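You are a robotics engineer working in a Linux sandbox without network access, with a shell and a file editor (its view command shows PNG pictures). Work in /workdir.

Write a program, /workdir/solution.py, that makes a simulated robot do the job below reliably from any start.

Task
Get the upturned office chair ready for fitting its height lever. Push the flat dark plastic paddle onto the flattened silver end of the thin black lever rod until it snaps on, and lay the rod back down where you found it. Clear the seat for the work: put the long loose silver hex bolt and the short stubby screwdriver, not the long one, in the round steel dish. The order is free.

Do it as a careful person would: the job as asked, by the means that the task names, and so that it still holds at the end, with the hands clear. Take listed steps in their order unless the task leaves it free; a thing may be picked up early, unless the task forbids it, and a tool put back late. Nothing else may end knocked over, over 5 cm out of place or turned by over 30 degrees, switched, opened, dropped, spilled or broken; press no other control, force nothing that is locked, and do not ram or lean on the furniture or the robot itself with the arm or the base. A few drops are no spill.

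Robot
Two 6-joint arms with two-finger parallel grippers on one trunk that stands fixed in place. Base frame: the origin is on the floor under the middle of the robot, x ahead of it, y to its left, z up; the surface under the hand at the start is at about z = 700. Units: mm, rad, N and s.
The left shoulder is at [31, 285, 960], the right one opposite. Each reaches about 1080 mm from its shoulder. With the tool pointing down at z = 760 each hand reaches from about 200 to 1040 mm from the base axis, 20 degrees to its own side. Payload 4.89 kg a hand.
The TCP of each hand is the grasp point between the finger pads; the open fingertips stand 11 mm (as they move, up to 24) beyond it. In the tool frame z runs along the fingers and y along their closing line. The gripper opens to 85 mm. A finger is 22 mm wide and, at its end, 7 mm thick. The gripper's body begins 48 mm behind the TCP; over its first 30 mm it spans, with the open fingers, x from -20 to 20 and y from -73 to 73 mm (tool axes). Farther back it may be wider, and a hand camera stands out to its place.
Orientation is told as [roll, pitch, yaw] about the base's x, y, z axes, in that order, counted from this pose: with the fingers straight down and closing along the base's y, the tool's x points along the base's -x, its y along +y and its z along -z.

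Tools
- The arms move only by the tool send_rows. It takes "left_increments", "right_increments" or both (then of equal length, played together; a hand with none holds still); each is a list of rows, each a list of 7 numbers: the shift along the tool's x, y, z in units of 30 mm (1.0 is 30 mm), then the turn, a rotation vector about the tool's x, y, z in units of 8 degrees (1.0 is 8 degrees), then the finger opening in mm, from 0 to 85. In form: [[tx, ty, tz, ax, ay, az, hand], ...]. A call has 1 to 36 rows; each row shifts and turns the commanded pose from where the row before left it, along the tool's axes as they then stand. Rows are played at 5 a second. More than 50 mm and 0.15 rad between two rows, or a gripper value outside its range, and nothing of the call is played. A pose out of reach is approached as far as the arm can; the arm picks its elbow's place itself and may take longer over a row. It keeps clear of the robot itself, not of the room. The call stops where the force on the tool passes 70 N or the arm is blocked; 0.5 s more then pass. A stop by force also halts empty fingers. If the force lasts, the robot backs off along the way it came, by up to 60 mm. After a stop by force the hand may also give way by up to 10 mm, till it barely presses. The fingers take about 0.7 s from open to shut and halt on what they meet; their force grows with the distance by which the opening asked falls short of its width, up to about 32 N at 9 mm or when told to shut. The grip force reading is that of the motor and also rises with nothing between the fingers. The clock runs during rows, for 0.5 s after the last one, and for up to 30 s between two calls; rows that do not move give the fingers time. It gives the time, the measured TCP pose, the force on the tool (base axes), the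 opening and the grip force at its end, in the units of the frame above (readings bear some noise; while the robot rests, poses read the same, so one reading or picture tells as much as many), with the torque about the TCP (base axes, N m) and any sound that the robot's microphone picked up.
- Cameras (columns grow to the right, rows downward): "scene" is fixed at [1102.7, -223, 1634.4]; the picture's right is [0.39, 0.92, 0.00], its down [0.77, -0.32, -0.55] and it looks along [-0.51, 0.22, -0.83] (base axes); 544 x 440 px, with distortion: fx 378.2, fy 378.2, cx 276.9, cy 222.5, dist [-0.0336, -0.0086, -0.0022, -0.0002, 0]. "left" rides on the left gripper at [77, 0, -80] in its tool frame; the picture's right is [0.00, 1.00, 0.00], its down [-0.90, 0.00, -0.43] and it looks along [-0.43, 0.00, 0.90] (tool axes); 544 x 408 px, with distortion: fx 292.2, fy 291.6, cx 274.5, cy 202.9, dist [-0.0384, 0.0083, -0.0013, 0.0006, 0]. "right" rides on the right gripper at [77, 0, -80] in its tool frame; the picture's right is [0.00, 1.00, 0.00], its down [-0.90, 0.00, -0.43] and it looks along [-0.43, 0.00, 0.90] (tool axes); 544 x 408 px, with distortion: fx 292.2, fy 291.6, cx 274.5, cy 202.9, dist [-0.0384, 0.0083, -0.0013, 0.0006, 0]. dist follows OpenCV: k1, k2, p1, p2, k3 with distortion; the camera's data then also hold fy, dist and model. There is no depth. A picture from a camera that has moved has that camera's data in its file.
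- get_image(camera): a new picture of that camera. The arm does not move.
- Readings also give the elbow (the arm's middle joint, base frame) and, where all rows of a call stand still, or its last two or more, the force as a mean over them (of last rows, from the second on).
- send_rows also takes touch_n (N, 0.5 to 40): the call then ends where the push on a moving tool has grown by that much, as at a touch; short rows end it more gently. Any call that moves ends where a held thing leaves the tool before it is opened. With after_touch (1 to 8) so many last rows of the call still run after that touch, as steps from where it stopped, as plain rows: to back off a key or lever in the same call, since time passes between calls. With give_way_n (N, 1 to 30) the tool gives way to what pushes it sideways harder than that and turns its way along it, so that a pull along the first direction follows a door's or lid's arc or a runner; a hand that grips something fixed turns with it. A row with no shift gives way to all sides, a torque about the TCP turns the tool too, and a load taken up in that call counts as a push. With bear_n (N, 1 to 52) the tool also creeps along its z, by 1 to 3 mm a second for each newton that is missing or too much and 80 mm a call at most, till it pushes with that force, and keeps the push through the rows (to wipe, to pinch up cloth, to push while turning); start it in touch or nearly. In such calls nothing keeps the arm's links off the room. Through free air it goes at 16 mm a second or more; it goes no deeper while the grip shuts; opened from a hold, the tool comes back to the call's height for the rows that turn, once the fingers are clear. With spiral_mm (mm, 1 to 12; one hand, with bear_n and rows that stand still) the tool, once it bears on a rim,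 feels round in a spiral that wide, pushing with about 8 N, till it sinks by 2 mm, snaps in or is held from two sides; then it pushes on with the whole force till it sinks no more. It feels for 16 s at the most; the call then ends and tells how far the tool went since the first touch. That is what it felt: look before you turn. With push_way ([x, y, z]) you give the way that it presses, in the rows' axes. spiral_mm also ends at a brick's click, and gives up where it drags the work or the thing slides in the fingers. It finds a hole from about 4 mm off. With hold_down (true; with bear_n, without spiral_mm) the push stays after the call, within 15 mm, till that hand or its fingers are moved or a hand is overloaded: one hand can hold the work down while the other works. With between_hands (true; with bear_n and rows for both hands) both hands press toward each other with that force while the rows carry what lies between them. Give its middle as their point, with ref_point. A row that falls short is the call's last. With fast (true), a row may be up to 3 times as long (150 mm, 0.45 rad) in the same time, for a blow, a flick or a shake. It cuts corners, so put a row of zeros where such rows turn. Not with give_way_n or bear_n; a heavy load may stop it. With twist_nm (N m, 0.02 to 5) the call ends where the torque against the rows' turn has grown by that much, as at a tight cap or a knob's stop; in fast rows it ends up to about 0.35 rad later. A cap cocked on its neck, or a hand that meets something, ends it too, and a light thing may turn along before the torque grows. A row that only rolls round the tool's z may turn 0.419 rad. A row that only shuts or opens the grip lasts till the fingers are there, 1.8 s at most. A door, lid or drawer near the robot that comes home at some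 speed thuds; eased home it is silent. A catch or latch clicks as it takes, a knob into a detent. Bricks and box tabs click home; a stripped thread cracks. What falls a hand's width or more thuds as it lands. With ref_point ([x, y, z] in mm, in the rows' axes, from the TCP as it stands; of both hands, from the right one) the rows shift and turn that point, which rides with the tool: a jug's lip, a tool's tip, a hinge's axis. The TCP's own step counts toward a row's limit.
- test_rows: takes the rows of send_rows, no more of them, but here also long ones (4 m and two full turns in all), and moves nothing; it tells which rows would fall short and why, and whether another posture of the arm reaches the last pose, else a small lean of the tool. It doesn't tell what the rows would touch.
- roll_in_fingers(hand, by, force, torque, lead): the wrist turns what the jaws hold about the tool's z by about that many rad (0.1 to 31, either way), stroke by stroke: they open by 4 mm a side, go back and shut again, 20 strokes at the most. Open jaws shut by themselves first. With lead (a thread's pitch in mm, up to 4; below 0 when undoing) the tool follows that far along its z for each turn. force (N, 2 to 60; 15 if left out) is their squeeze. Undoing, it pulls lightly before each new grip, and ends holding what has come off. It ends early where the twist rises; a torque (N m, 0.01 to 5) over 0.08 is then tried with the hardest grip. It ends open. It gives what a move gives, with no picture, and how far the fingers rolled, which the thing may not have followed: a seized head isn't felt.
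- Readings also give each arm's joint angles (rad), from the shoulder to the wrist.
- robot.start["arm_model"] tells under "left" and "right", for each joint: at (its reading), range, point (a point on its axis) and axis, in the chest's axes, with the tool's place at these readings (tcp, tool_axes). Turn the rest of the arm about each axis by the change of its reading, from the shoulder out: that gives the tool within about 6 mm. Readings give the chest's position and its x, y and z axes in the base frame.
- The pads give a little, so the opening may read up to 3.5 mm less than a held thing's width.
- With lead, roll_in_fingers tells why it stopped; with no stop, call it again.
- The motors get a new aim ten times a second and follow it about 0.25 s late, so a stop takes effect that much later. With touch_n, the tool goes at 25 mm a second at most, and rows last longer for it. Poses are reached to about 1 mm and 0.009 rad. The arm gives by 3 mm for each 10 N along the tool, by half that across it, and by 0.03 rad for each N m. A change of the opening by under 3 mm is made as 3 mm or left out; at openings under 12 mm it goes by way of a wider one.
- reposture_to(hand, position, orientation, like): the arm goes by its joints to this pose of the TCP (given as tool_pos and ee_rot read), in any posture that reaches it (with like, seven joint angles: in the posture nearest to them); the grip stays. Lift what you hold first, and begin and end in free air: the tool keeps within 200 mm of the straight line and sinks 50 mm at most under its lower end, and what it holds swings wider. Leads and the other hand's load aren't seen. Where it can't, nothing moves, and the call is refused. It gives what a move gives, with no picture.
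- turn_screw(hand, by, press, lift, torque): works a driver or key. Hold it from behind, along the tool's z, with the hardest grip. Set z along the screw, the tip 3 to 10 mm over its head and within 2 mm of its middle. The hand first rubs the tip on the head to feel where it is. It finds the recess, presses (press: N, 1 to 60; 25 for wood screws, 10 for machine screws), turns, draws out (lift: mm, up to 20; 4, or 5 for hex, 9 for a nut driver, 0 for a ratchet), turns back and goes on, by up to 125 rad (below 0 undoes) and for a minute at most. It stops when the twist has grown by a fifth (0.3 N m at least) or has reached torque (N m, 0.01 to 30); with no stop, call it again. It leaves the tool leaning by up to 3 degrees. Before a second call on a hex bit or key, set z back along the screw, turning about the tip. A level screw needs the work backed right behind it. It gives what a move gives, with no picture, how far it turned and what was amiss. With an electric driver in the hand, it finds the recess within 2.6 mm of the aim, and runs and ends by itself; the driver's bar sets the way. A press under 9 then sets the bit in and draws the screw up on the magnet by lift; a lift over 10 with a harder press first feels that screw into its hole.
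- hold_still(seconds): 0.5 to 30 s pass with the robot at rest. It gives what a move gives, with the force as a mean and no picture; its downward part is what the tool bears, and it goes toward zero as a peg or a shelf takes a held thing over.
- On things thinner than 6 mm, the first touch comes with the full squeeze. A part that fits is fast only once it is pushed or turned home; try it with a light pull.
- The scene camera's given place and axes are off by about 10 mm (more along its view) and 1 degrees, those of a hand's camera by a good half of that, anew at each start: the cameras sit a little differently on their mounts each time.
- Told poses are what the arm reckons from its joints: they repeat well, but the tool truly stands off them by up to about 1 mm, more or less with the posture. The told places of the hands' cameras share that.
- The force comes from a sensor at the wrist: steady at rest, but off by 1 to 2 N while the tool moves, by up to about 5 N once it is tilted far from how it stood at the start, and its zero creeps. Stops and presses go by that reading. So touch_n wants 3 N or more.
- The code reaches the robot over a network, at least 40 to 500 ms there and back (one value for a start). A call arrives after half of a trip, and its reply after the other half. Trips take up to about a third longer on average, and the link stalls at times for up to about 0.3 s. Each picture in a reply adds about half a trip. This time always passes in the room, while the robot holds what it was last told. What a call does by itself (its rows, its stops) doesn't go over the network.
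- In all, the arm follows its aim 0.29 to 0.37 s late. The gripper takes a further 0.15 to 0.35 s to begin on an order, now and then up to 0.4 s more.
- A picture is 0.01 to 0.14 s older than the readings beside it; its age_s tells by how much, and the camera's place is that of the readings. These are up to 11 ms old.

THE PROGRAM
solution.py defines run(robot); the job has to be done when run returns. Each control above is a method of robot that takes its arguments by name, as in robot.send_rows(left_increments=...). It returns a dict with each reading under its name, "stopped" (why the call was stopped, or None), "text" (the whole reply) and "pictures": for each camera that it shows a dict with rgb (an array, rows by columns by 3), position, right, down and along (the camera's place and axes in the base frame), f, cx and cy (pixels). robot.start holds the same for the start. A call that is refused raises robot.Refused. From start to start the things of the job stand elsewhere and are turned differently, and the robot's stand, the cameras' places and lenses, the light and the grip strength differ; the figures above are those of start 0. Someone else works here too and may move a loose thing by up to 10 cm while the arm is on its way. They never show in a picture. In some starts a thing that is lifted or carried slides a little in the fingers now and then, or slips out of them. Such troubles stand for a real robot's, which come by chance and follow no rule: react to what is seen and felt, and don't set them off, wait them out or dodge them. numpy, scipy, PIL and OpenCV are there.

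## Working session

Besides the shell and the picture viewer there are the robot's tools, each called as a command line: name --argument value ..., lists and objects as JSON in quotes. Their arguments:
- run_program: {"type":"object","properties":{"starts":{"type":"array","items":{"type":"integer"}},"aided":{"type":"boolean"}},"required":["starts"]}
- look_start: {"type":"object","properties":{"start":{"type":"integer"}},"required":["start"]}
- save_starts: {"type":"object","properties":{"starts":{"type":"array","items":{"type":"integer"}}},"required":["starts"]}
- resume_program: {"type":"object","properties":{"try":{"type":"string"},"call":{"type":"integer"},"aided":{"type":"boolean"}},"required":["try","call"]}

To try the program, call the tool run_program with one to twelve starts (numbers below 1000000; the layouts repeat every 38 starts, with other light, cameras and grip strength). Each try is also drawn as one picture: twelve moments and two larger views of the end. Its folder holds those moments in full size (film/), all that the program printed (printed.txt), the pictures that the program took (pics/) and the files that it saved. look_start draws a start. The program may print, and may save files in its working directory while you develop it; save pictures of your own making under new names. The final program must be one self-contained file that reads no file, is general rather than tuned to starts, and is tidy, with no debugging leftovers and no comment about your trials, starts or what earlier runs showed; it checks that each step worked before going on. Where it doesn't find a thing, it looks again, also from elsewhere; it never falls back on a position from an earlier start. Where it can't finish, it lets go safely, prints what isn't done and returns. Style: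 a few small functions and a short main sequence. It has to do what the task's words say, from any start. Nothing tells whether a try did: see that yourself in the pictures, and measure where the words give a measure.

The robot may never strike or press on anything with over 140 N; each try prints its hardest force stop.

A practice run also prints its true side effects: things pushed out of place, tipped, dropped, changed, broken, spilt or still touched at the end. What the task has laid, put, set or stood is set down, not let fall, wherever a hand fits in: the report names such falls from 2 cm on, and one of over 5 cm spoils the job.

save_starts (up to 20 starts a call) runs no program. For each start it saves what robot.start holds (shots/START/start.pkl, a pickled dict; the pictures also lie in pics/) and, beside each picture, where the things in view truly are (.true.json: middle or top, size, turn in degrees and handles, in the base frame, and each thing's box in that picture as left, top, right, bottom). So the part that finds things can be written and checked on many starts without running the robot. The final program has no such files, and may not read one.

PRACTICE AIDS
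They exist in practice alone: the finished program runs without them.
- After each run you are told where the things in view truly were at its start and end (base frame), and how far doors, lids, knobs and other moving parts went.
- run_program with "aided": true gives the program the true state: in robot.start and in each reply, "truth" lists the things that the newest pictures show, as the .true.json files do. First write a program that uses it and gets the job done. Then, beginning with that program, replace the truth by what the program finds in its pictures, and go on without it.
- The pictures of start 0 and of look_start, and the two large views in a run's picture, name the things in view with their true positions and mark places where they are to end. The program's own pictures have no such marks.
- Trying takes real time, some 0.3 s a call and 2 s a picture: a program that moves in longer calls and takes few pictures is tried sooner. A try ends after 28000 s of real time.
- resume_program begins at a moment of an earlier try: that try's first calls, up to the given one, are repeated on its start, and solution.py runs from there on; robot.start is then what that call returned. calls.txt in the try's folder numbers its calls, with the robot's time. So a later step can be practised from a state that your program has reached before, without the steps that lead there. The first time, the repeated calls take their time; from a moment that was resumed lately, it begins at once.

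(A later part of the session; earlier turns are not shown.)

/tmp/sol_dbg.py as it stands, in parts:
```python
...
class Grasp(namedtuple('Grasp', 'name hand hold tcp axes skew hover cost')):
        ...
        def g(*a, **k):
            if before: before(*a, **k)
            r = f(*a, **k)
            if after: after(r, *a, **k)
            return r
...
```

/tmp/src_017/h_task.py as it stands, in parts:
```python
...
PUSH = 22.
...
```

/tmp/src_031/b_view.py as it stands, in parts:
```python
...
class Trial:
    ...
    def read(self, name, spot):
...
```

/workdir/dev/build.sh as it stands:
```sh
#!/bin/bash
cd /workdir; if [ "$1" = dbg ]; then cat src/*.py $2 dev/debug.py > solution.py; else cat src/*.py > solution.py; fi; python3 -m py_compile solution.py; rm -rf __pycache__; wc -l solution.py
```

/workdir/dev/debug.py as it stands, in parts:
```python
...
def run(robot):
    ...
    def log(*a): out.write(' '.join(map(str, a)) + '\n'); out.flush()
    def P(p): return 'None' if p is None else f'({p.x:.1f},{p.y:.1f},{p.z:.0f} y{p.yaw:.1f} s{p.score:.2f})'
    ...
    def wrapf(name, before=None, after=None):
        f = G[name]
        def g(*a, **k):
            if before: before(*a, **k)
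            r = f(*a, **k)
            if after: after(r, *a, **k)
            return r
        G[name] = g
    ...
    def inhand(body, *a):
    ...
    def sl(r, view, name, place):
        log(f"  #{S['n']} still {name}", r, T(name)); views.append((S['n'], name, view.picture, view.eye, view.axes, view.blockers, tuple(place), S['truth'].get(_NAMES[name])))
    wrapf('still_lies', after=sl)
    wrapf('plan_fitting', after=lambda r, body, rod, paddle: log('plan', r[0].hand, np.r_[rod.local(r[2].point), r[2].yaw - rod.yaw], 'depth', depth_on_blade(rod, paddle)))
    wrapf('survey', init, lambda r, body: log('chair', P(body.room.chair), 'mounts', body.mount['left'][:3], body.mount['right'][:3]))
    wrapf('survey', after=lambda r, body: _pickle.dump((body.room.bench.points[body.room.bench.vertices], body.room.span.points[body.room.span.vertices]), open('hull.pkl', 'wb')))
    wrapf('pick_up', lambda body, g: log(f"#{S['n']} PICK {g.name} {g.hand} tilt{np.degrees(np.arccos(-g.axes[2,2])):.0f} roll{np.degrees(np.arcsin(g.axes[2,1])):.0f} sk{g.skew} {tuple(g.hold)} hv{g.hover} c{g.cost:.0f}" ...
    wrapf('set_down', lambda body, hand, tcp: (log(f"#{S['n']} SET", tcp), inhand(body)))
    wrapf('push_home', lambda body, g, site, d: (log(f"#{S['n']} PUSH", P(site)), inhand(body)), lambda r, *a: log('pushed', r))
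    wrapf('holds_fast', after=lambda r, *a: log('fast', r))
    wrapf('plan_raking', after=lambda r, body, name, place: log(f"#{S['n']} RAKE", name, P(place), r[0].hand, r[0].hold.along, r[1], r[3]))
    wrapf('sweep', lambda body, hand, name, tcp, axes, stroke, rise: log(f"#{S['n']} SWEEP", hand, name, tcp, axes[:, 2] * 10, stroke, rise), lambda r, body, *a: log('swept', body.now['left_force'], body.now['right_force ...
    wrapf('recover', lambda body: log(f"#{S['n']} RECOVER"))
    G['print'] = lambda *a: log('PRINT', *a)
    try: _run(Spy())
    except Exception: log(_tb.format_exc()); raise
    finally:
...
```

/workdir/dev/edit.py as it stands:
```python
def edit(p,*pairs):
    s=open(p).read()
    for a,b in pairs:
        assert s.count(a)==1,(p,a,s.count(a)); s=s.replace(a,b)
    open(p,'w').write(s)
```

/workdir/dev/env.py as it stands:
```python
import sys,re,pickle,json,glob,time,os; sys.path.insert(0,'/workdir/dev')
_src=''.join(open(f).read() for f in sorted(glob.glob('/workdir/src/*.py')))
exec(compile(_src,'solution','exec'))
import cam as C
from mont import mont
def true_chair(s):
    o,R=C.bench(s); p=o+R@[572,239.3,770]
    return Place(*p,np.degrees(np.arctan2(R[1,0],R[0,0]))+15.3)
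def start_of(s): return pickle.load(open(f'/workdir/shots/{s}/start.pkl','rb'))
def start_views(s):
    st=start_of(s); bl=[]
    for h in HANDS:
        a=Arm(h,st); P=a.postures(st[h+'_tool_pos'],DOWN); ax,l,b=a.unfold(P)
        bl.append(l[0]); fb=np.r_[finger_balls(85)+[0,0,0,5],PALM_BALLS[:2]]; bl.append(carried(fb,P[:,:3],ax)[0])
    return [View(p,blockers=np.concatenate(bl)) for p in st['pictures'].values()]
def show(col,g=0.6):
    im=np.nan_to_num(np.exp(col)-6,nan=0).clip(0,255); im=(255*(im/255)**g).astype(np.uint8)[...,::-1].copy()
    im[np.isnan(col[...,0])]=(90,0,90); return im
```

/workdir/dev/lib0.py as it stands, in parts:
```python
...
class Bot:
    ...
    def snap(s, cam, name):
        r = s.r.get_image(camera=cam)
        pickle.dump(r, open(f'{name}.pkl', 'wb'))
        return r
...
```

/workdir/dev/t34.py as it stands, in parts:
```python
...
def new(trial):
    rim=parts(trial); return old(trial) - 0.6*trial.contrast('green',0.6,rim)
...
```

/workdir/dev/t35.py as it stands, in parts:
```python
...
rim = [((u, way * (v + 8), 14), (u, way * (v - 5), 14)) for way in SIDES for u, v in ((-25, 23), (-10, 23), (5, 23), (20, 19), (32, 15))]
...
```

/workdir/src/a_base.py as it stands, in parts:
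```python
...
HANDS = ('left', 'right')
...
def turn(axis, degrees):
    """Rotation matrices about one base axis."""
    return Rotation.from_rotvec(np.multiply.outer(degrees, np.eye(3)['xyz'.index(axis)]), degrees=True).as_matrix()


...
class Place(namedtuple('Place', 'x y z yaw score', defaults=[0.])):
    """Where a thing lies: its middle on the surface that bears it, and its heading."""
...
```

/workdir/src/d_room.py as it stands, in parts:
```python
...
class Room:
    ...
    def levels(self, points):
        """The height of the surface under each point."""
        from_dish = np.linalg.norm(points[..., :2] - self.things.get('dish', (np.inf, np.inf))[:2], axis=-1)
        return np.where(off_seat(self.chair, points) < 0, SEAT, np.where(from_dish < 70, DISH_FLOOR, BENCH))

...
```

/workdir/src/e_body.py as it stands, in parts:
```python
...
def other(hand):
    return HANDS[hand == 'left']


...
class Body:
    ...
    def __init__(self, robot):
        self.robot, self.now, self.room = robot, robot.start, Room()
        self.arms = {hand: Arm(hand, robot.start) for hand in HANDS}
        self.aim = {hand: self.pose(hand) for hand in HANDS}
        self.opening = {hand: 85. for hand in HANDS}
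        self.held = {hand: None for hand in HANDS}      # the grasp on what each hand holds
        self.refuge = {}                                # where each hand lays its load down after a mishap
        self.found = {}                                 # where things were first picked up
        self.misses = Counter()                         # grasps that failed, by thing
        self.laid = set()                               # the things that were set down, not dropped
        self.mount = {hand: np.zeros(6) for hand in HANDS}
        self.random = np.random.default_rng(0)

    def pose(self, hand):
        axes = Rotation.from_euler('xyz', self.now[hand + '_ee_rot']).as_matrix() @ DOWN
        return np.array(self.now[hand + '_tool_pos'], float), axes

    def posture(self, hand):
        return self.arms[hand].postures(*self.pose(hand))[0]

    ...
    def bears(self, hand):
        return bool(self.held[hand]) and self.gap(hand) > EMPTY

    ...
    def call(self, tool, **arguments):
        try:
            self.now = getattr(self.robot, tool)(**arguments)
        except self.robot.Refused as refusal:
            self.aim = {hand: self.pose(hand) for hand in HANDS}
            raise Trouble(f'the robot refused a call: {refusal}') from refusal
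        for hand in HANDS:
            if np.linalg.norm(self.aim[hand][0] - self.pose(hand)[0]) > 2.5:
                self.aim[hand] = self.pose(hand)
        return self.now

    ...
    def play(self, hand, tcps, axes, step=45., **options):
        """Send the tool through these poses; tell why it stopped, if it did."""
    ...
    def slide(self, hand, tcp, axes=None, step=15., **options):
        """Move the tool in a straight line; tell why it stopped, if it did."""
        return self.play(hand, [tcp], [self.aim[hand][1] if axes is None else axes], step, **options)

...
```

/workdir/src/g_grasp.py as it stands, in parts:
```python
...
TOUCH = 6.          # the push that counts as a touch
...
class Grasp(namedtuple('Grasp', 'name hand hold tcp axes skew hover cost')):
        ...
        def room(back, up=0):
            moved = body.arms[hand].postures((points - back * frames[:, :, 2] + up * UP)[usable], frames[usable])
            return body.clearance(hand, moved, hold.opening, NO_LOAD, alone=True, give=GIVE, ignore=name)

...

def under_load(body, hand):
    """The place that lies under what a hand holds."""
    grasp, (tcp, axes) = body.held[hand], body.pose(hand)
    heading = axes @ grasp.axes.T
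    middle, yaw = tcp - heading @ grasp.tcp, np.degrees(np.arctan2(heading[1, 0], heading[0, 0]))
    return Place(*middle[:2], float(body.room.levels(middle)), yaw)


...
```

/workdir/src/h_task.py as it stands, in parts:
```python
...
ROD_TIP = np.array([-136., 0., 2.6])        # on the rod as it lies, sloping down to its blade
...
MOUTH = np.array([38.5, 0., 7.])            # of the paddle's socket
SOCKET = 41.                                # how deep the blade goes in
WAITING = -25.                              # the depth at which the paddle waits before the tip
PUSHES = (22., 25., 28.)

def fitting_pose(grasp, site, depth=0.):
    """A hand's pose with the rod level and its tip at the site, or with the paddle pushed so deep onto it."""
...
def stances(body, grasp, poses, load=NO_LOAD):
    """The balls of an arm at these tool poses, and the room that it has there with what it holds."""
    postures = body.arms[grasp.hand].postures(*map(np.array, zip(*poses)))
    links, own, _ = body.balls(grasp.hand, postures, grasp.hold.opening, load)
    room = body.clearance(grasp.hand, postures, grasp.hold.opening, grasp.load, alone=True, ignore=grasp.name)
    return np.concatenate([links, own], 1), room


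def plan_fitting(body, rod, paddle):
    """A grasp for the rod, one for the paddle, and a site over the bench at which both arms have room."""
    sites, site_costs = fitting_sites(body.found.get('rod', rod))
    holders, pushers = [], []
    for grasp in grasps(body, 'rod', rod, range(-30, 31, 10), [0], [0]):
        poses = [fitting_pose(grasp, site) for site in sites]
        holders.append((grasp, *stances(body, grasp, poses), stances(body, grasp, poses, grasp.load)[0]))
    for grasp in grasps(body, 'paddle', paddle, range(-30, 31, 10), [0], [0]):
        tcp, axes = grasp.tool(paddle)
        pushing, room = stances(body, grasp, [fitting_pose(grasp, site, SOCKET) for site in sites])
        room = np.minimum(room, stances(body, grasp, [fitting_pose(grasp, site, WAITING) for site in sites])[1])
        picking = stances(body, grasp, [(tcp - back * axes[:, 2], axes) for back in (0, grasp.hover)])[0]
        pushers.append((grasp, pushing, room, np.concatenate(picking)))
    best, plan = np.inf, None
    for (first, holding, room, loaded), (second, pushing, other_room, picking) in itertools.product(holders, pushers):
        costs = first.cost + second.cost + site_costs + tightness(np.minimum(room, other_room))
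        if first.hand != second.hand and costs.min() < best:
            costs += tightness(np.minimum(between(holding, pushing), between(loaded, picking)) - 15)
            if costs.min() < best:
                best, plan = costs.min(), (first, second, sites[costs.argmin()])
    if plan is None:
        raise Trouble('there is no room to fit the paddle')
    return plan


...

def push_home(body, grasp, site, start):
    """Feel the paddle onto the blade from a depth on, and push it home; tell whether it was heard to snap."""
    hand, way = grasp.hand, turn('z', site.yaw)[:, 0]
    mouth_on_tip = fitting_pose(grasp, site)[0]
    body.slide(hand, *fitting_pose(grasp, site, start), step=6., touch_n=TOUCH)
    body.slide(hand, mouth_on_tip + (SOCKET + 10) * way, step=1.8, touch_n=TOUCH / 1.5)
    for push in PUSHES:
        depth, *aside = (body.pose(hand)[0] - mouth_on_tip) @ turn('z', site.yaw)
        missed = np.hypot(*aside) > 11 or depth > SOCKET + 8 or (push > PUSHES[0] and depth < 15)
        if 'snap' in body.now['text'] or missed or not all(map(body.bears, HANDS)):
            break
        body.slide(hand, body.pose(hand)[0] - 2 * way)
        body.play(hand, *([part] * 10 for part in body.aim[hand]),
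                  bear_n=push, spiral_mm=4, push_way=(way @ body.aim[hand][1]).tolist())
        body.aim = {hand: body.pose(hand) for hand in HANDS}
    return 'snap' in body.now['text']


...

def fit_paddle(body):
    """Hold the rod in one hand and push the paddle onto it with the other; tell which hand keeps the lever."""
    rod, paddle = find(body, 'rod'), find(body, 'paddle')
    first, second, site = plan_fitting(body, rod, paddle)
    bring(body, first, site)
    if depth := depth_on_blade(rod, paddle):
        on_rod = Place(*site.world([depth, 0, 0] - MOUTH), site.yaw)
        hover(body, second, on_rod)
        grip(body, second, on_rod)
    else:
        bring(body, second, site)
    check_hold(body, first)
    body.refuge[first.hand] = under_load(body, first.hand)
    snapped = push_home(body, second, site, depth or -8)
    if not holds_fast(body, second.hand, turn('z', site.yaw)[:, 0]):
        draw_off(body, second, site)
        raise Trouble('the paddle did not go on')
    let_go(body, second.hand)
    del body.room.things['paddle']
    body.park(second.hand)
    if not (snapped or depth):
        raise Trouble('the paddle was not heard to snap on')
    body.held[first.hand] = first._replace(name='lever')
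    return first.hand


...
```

resume_program --try "041_start179" --call 103

```text
start 179: the program ran to its end; ended at 422 s after 82 calls; force stops 0; side effects: height lever was pushed out of place; lever paddle is still touched; height lever is still touched; picture: runs/048_start179/film.png
truly, at the start (base frame, mm): height lever rod middle [536.0, -24.0, 708.0], turned -90.0 degrees; hex bolt middle [1035.0, 21.0, 779.0], turned -64.0 degrees; steel parts dish middle [529.0, 95.0, 721.0], turned -99.0 degrees; stubby screwdriver middle [994.0, 174.0, 786.0], turned 106.0 degrees; castor middle [843.0, 290.0, 1229.0], turned -90.0 degrees; third castor wheel middle [843.0, 287.0, 1245.0], turned to -0.0 degrees (shut 0.0, open 360.0); lever paddle middle [591.0, -200.0, 707.0], turned -90.0 degrees; sponge middle [745.0, -310.0, 716.0]; worn castor middle [941.0, -24.0, 1229.0], turned -90.0 degrees; worn castor wheel middle [941.0, -27.0, 1245.0], turned to -0.0 degrees (shut 0.0, open 360.0); near left plate screw middle [1007.0, 296.0, 767.0], turned -75.0 degrees
truly, at the end (base frame, mm): height lever rod middle [723.0, -82.0, 746.0], turned -89.0 degrees; hex bolt middle [543.0, 84.0, 723.0], turned -92.0 degrees; steel parts dish middle [529.0, 95.0, 721.0], turned -99.0 degrees; stubby screwdriver middle [517.0, 105.0, 730.0], turned 61.0 degrees; lever paddle middle [548.0, -82.0, 739.0], turned -90.0 degrees; sponge middle [745.0, -310.0, 716.0]; cross-head screwdriver middle [1003.0, -194.0, 711.0], turned -22.0 degrees; near right plate screw middle [1060.0, 103.0, 767.0], turned -75.0 degrees
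truly, parts that move: third castor wheel turns from 0 (shut) to 360 (open) degrees: -0 at the start, -0 to -0 on the way, -0 at the end; worn castor wheel turns from 0 (shut) to 360 (open) degrees: -0 at the start, -0 to -0 on the way, -0 at the end; tool drawer slides from 0 (shut) to 330 (open) mm: 0 at the start, 0 to 0 on the way, 0 at the end; parts drawer slides from 0 (shut) to 330 (open) mm: 0 at the start, 0 to 0 on the way, 0 at the end
zero [-1.4 -0.3 -0.6] [-0.4  0.5 -0.2]
0:.[22.  -0.4  0.1] 0.5:.[21.4  0.5  0.1] -0.5:.[21.9 -0.5  0. ] 1:X[14.5  0.6 -0.1] -1:.[21.8 -0.7  0.4] 1.5:X[14.5  1.6  0. ] -1.5:X[14.9 -1.6 -0.1] 2:X[14.6  1.6  0.1] -2:X[14.7 -1.8 -0.2] 2.5:X[14.8  2.   0. ] -2.5:X[14.7 -2.5 -0.5] 3:X[14.8  2.1 -0.2] -3:X[14.5 -3.1 -0.3]
1:X[14.9 -0.4  0.3]F-0.5 -1:X[15.2 -0.4 -1.4]F0.2 2:X[15.3 -0.2  1.6]F-0.6 -2:X[ 0.9  0.5 -1.4]F0.3 3:X[15.3 -0.4  2.7]F-0.3 -3:X[ 0.1  0.1 -3.6]F0.0 4:X[15.4  1.1  3.2]F-0.2 -4:X[ 0.1 -0.1 -3.7]F0.4 5:X[15.7 -0.8  4.2]F-0.3 -5:.[21.7  0.6 -5.7]F-0.3 6:X[15.6 -0.2  6.2]F0.0 -6:.[22.1 -0.1 -6.6]F0.2 0:X[ 0.  -0.2 -0.6]F-0.3
```

```bash
cd /workdir && python3 -c "
from PIL import Image
a=Image.open('runs/048_start179/probe_left.png');b=Image.open('runs/048_start179/probe_right.png')
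c=Image.new('RGB',(1088,408));c.paste(a,(0,0));c.paste(b,(544,0));c.resize((1414,530),Image.LANCZOS).save('v/probe_pair.png')"
```

```text
(no output)
```

View /workdir/v/probe_pair.png

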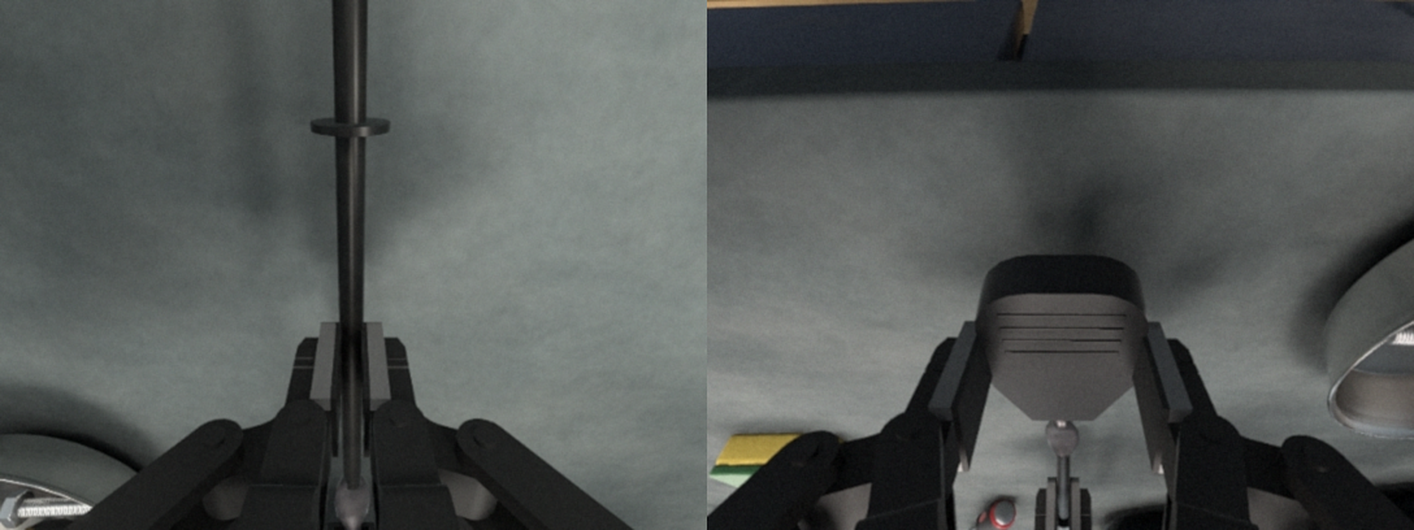

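```bash
cd /workdir && cp -r src /tmp/src_041 && python3 - <<'E'
exec(open('dev/edit.py').read())
s=open('src/h_task.py').read()
a=s.index('def push_home('); b=s.index('def fit_paddle(')
new='''def insertion(body, hand):
    """How far the mouth of the paddle in this hand stands past the rod's tip, aside of it and above it."""
    (paddle, axes), (rod, rod_axes) = held_frame(body, hand), held_frame(body, other(hand))
    return (paddle + axes @ MOUTH - rod - rod_axes @ ROD_TIP) @ axes


def advance(body, hand, ahead, aside=0., up=0., **options):
    """Shift the paddle along its own axes."""
    body.slide(hand, body.aim[hand][0] + held_frame(body, hand)[1] @ [ahead, aside, up], **options)


def feel_round(body, hand):
    """Search in a spiral for the way on, where the blade has caught on the socket's rim."""
    advance(body, hand, -2)
    body.play(hand, *([part] * 10 for part in body.aim[hand]),
              bear_n=14., spiral_mm=4, push_way=body.held[hand].axes[0].tolist())
    body.aim = {hand: body.pose(hand) for hand in HANDS}


def push_home(body, hand, start):
    """Feel the paddle onto the blade from a depth on, and push it home; tell whether it was heard to snap."""
    advance(body, hand, *[start, 0, 0] - insertion(body, hand), step=6., touch_n=TOUCH)
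    advance(body, hand, SOCKET + 12 - start, step=1.8, touch_n=TOUCH / 1.5)
    for push in PUSHES:
        depth, *aside = insertion(body, hand)
        missed = np.hypot(*aside) > 11 or depth > SOCKET + 10 or (push > PUSHES[0] and depth < 8)
        if 'snap' in body.now['text'] or missed or not all(map(body.bears, HANDS)):
            break
        if depth < SOCKET - 10:
            feel_round(body, hand)
        else:
            advance(body, hand, push + 2, step=1.5, touch_n=push)
    return 'snap' in body.now['text']


def holds_fast(body, hand):
    """Ease off the push, then try the joint with a light pull."""
    way = held_frame(body, hand)[1][:, 0]
    for _ in range(20):
        advance(body, hand, -1.2)
        if 'pop' in body.now['text']:
            return False
        if (np.array(body.now[hand + '_force']) - body.now[other(hand) + '_force']) @ way / 2 > 4:
            advance(body, hand, 2.4)
            return True
    return False


def draw_off(body, hand):
    """Draw the paddle off the blade. If the rod has left its hand it may hang in the paddle, which then stays here."""
    if body.bears(other(hand)):
        advance(body, hand, WAITING - insertion(body, hand)[0], step=3.)
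    else:
        body.refuge[hand] = under_load(body, hand)


'''
open('src/h_task.py','w').write(s[:a]+new+s[b:])
edit('src/h_task.py',
("PUSHES = (22., 25., 28.)","PUSHES = (20., 21., 23., 26.)"),
("""    snapped = push_home(body, second, site, depth or -8)
    if not holds_fast(body, second.hand, turn('z', site.yaw)[:, 0]):
        draw_off(body, second, site)
""","""    snapped = push_home(body, second.hand, depth or -8)
    if not holds_fast(body, second.hand):
        draw_off(body, second.hand)
"""),
("""        poses = [fitting_pose(grasp, site) for site in sites]
        holders.append((grasp, *stances(body, grasp, poses), stances(body, grasp, poses, grasp.load)[0]))
""","""        poses = [fitting_pose(grasp, site) for site in sites]
        grasp = grasp._replace(cost=grasp.cost + 60 * abs(grasp.axes[0, 2]))    # a slanting grip bears less push
        holders.append((grasp, *stances(body, grasp, poses), stances(body, grasp, poses, grasp.load)[0]))
"""))
edit('src/g_grasp.py',
('''def under_load(body, hand):
    """The place that lies under what a hand holds."""
    grasp, (tcp, axes) = body.held[hand], body.pose(hand)
    heading = axes @ grasp.axes.T
    middle, yaw = tcp - heading @ grasp.tcp, np.degrees(np.arctan2(heading[1, 0], heading[0, 0]))
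    return Place(*middle[:2], float(body.room.levels(middle)), yaw)
''','''def held_frame(body, hand):
    """The middle and the axes of what a hand holds."""
    grasp, (tcp, axes) = body.held[hand], body.pose(hand)
    return tcp - axes @ grasp.axes.T @ grasp.tcp, axes @ grasp.axes.T


def under_load(body, hand):
    """The place that lies under what a hand holds."""
    middle, axes = held_frame(body, hand)
    return Place(*middle[:2], float(body.room.levels(middle)), np.degrees(np.arctan2(axes[1, 0], axes[0, 0])))
'''))
edit('src/e_body.py',
("""        self.aim = {hand: self.pose(hand) for hand in HANDS}
        self.opening""","""        self.aim = self.poses()                         # where each hand has been told to be
        self.opening"""),
("""    def posture(self, hand):
""","""    def poses(self):
        return {hand: self.pose(hand) for hand in HANDS}

    def posture(self, hand):
"""),
("""            self.aim = {hand: self.pose(hand) for hand in HANDS}
            raise""","""            self.aim = self.poses()
            raise"""),
("""                self.aim[hand] = self.pose(hand)
                return reply""","""                self.aim = self.poses()
                return reply"""))
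edit('src/h_task.py',("    body.aim = {hand: body.pose(hand) for hand in HANDS}\n","    body.aim = body.poses()\n"))
edit('dev/debug.py',("""wrapf('push_home', lambda body, g, site, d: (log(f"#{S['n']} PUSH", P(site)), inhand(body))""",
"""wrapf('insertion', after=lambda r, *a: log('   ins', r))
    wrapf('push_home', lambda body, h, d: (log(f"#{S['n']} PUSH", P(under_load(body, other(h)))), inhand(body))"""))
E
dev/build.sh dbg; sed -n 1,200p dev/fakelib.py | head -120; cat dev/fake.py
```

```text
1598 solution.py
"""kinematic stand-in with true perception, for planning checks"""
exec(open('/workdir/dev/data.py').read())
class Fake:
    Refused=RuntimeError
    def __init__(s,st):
        s.start=st; s.now={k:v for k,v in st.items() if k not in('pictures',)}; s.n=0; s.rows=0; s.body=None; s.worst=99
    def hold_still(s,**k): return s.now
    def send_rows(s,**k):
        s.n+=1; s.now=dict(s.now); s.now['stopped']=None; s.now['text']=''
        for h in HANDS:
            rows=k.get(h+'_increments')
            if not rows: continue
            p=np.array(s.now[h+'_tool_pos'],float); R=Rotation.from_euler('xyz',s.now[h+'_ee_rot']).as_matrix()@DOWN
            for r in rows:
                r=np.array(r); assert np.linalg.norm(r[:3])*30<=50 and np.radians(np.linalg.norm(r[3:6])*8)<=0.15
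                p=p+R@r[:3]*30; R=R@Rotation.from_rotvec(r[3:6]*8,degrees=True).as_matrix(); s.rows+=1
            s.now[h+'_tool_pos']=p; s.now[h+'_ee_rot']=Rotation.from_matrix(R@DOWN.T).as_euler('xyz')
            if rows[-1][6]>0: s.now[h+'_finger_gap']=rows[-1][6]
            else: s.now[h+'_finger_gap']=s.width[h]
        return s.now
def fence(b,s):
    o,R=C.bench(s); b.room.mark_out(np.array([(-80,510,700),(-80,-60,700),(100,-350,700),(550,-350,700),(200,510,700)])@R.T+o,[a.base for a in b.arms.values()])
def simulate(s,moved=None,verbose=True):
    st=start_of(s); f=Fake(st); f.width={}; b=Body(f); T={n:true_place(s,n)._replace(score=1) for n in NAMES}
    if moved: T.update(moved)
    G=globals(); notes=[]
    b.look=lambda cam:True
    G['sight']=lambda room,view,name,c,r,l=None:T[name]; G['still_lies']=lambda *a:True
    orig=G.setdefault('_orig',{k:G[k] for k in('pick_up','set_down','plan_fitting')})
    def pk(body,g):
        f.width[g.hand]=g.hold.width; z=g.axes[:,2]
        notes.append(f'{g.name}:{g.hand[0]} tilt{np.degrees(np.arccos(-z[2])):.0f} roll{np.degrees(np.arcsin(g.axes[2,1])):.0f} sk{g.skew} hd{g.hold.heading} hv{g.hover} c{g.cost:.0f}')
        orig['pick_up'](body,g)
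    def sd(body,hand,tcp):
        n=body.held[hand].name; body.laid.add(n); body.slide(hand,tcp); let_go(body,hand); T[n]=body.room.things[n]._replace(score=1); return True
    def pf(body,r,p):
        a,c,site=orig['plan_fitting'](body,r,p); notes.append('site'+str(np.r_[r.local(site.point),site.yaw-r.yaw].round())); return a,c,site
    def ph(body,g,site,d): body.slide(g.hand,*fitting_pose(g,site,SOCKET)); return True
    G.update(pick_up=pk,set_down=sd,plan_fitting=pf,push_home=ph,holds_fast=lambda *a:True)
    for hand, arm in b.arms.items(): b.go(hand, arm.postures([430, -230 * arm.side, 1150], tool_axes(10 * arm.side, 35))[0])
    b.room.chair=true_chair(s); fence(b,s); b.room.things=dict(T); t0=time.time()
    for step,a in ((into_dish,['bolt']),(into_dish,['stubby']),(make_lever,[])):
        try: step(b,*a)
        except Trouble as e:
            notes.append('FAIL '+str(e))
            try: recover(b)
            except Trouble as e: notes.append('FAIL2 '+str(e))
    try:
        for h in HANDS: b.park(h)
    except Trouble as e: notes.append('FAIL '+str(e))
    if verbose: print(s,' | '.join(notes),f'{f.n}c {f.rows}r {time.time()-t0:.0f}s',flush=True)
    return notes

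def setup(s):
    st=start_of(s); f=Fake(st); f.width={}; b=Body(f); T={n:true_place(s,n)._replace(score=1) for n in NAMES}
    for hand, arm in b.arms.items(): b.go(hand, arm.postures([430, -230 * arm.side, 1150], tool_axes(10 * arm.side, 35))[0])
    b.room.chair=true_chair(s); fence(b,s); b.room.things=dict(T); return b,T
def desc(g): return f'{g.name}:{g.hand[0]} tilt{np.degrees(np.arccos(-g.axes[2,2])):.0f} roll{np.degrees(np.arcsin(g.axes[2,1])):.0f} camz{g.axes[2,0]:.2f} sk{g.skew} hd{g.hold.heading} hv{g.hover} c{g.cost:.0f}'
exec(open('/workdir/dev/fakelib.py').read())
if __name__=='__main__':
    for s in map(int,sys.argv[1:]): simulate(s)
```

```bash
cd /workdir && python3 - <<'E'
exec(open('dev/edit.py').read())
edit('dev/fakelib.py',("def ph(body,g,site,d): body.slide(g.hand,*fitting_pose(g,site,SOCKET)); return True",
"def ph(body,h,d): notes.append('ins'+str(insertion(body,h).round(1))); advance(body,h,*[SOCKET,0,0]-insertion(body,h)); return True"))
E
head -12 dev/data.py; (python3 dev/fake.py $(seq 0 18) > /tmp/f1.txt 2>&1 &  python3 dev/fake.py $(seq 19 37) > /tmp/f2.txt 2>&1; wait); cat /tmp/f1.txt /tmp/f2.txt | sed -E 's/^([0-9]+) .*site/\1 site/; s/roll-?0 sk0 hd0 hv[0-9]+//g' | cut -c1-150
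```

```text
exec(open('/workdir/dev/env.py').read())
np.set_printoptions(precision=2,suppress=True,linewidth=200)
RUNS=sorted(glob.glob('/workdir/runs/01[12]_start*'))
def load_run(d):
    log,mount=pickle.load(open(d+'/views.pkl','rb'))
    key=lambda p:tuple(np.round(np.array(p['position'],float),0))
    who={key(json.load(open(f))):f.split('_')[-1][:-5] for f in glob.glob(d+'/pics/*.json') if 'true' not in f}
    out=[]
    for tag,pic,bl in log:
        h=who[key(pic)]
        v=View(pic,mount.get(h,np.zeros(6)),bl); v.tag=tag; v.hand=h; v.raw=View(pic,np.zeros(6),bl)
        out.append(v)
0 site[ 30. -60.  45.  45.] | rod:l tilt0  c8 | paddle:r tilt0  c2 | ins[-25.   0.  -0.] 63c 532r 8s
1 site[ 30. -60.  45.  45.] | rod:l tilt0  c12 | paddle:r tilt0  c3 | ins[-25.   0.   0.] 63c 523r 7s
2 site[ 30. -60.  45.  45.] | rod:l tilt0  c10 | paddle:r tilt0  c2 | ins[-25.   0.  -0.] 63c 556r 8s
3 site[ 30. -60.  45.   0.] | rod:l tilt0  c8 | paddle:r tilt20  c18 | ins[-25.  -0.   0.] 62c 530r 8s
4 site[ 30. -60.  45.  20.] | rod:l tilt0  c6 | paddle:r tilt10  c11 | ins[-25.   0.   0.] 62c 485r 9s
5 site[ 30. -60.  45.  20.] | rod:l tilt0  c7 | paddle:r tilt10  c12 | ins[-25.  -0.  -0.] 65c 620r 8s
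6 site[ 70. -60.  45.  45.] | rod:l tilt0  c11 | paddle:r tilt0  c2 | ins[-25.   0.  -0.] 64c 579r 11s
7 site[ 30. -60.  45.   0.] | rod:l tilt0  c2 | paddle:r tilt20  c18 | ins[-25.   0.  -0.] 62c 480r 9s
8 site[ 30. -60.  45.  20.] | rod:l tilt0  c6 | paddle:r tilt10  c11 | ins[-25.  -0.  -0.] 61c 470r 8s
9 site[ 70. -60.  45.   0.] | rod:r tilt0  c3 | paddle:l tilt10  c19 | ins[-25.   0.   0.] 65c 669r 11s
10 site[ 30. -60.  45.   0.] | rod:l tilt0  c7 | paddle:r tilt20  c18 | ins[-25.   0.   0.] 62c 517r 9s
11 site[ 30. -60.  45.   0.] | rod:l tilt0  c7 | paddle:r tilt20  c18 | ins[-25.  -0.   0.] 62c 531r 9s
12 site[ 30. -60.  45.  20.] | rod:l tilt0  c10 | paddle:r tilt10  c11 | ins[-25.   0.  -0.] 63c 531r 9s
13 site[ 30. -60.  45.   0.] | rod:l tilt0  c7 | paddle:r tilt30  c20 | ins[-25.   0.  -0.] 63c 523r 7s
14 site[ 30. -60.  45.   0.] | rod:l tilt0  c8 | paddle:r tilt30  c20 | ins[-25.   0.   0.] 62c 477r 8s
15 site[ 30. -60.  45.  45.] | rod:l tilt0  c8 | paddle:r tilt0  c1 | ins[-25.   0.  -0.] 63c 555r 7s
16 site[ 30. -60.  45.  20.] | rod:l tilt10  c71 | paddle:r tilt30  c20 | ins[-25.   0.   0.] 62c 465r 9s
17 site[ 30. -60.  45.  20.] | rod:l tilt10  c73 | paddle:r tilt30  c20 | ins[-25.   0.  -0.] 61c 487r 9s
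18 site[ 30. -60.  45.  20.] | rod:l tilt0  c9 | paddle:r tilt10  c12 | ins[-25.   0.  -0.] 63c 517r 6s
19 site[ 30. -60.  45.  45.] | rod:l tilt0  c10 | paddle:r tilt0  c2 | ins[-25.   0.  -0.] 63c 532r 7s
20 site[ 30. -60.  45.  20.] | rod:l tilt0  c6 | paddle:r tilt10  c9 | ins[-25.   0.  -0.] 64c 594r 7s
21 site[ 30. -60.  45.  20.] | rod:l tilt0  c6 | paddle:r tilt10  c12 | ins[-25.   0.  -0.] 65c 628r 7s
22 site[ 30. -60.  45.  20.] | rod:l tilt0  c11 | paddle:r tilt10  c11 | ins[-25.   0.  -0.] 65c 609r 8s
23 site[ 30. -60.  45.   0.] | rod:l tilt0  c4 | paddle:r tilt20  c19 | ins[-25.  -0.   0.] 63c 552r 7s
24 site[ 30. -60.  45.  45.] | rod:l tilt0  c8 | paddle:r tilt0  c4 | ins[-25.   0.   0.] 64c 586r 10s
25 site[ 30. -60.  45.  45.] | rod:l tilt0  c9 | paddle:r tilt0  c2 | ins[-25.   0.  -0.] 64c 582r 9s
26 site[ 70. -60.  45.   0.] | rod:r tilt0  c4 | paddle:l tilt10  c19 | ins[-25.  -0.  -0.] 66c 693r 12s
27 site[ 30. -60.  45.  20.] | rod:l tilt10  c77 | paddle:r tilt30  c20 | ins[-25.  -0.  -0.] 62c 491r 7s
28 site[ 30. -60.  45.  45.] | rod:l tilt0  c8 | paddle:r tilt0  c1 | ins[-25.  -0.  -0.] 63c 518r 8s
29 site[ 30. -60.  45.   0.] | rod:l tilt0  c2 | paddle:r tilt30  c20 | ins[-25.   0.   0.] 61c 438r 7s
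30 site[ 30. -60.  45.   0.] | rod:l tilt0  c7 | paddle:r tilt30  c20 | ins[-25.   0.  -0.] 64c 562r 8s
31 site[ 30. -60.  45.  45.] | rod:l tilt0  c4 | paddle:r tilt0  c2 | ins[-25.   0.   0.] 63c 579r 10s
32 site[ 30. -60.  45.  20.] | rod:l tilt0  c7 | paddle:r tilt10  c11 | ins[-25.  -0.   0.] 63c 539r 7s
33 site[ 30. -60.  45.   0.] | rod:l tilt0  c5 | paddle:r tilt20  c18 | ins[-25.  -0.   0.] 63c 546r 8s
34 site[ 30. -60.  45.  45.] | rod:l tilt0  c4 | paddle:r tilt0  c2 | ins[-25.   0.  -0.] 64c 546r 10s
35 site[ 30. -60.  45.  45.] | rod:l tilt0  c6 | paddle:r tilt0  c3 | ins[-25.  -0.  -0.] 63c 575r 12s
36 site[ 30. -60.  45.  20.] | rod:l tilt0  c4 | paddle:r tilt10  c11 | ins[-25.  -0.   0.] 61c 480r 9s
37 site[ 30. -60.  45.  45.] | rod:l tilt0  c9 | paddle:r tilt0  c3 | ins[-25.   0.   0.] 61c 496r 8s
```

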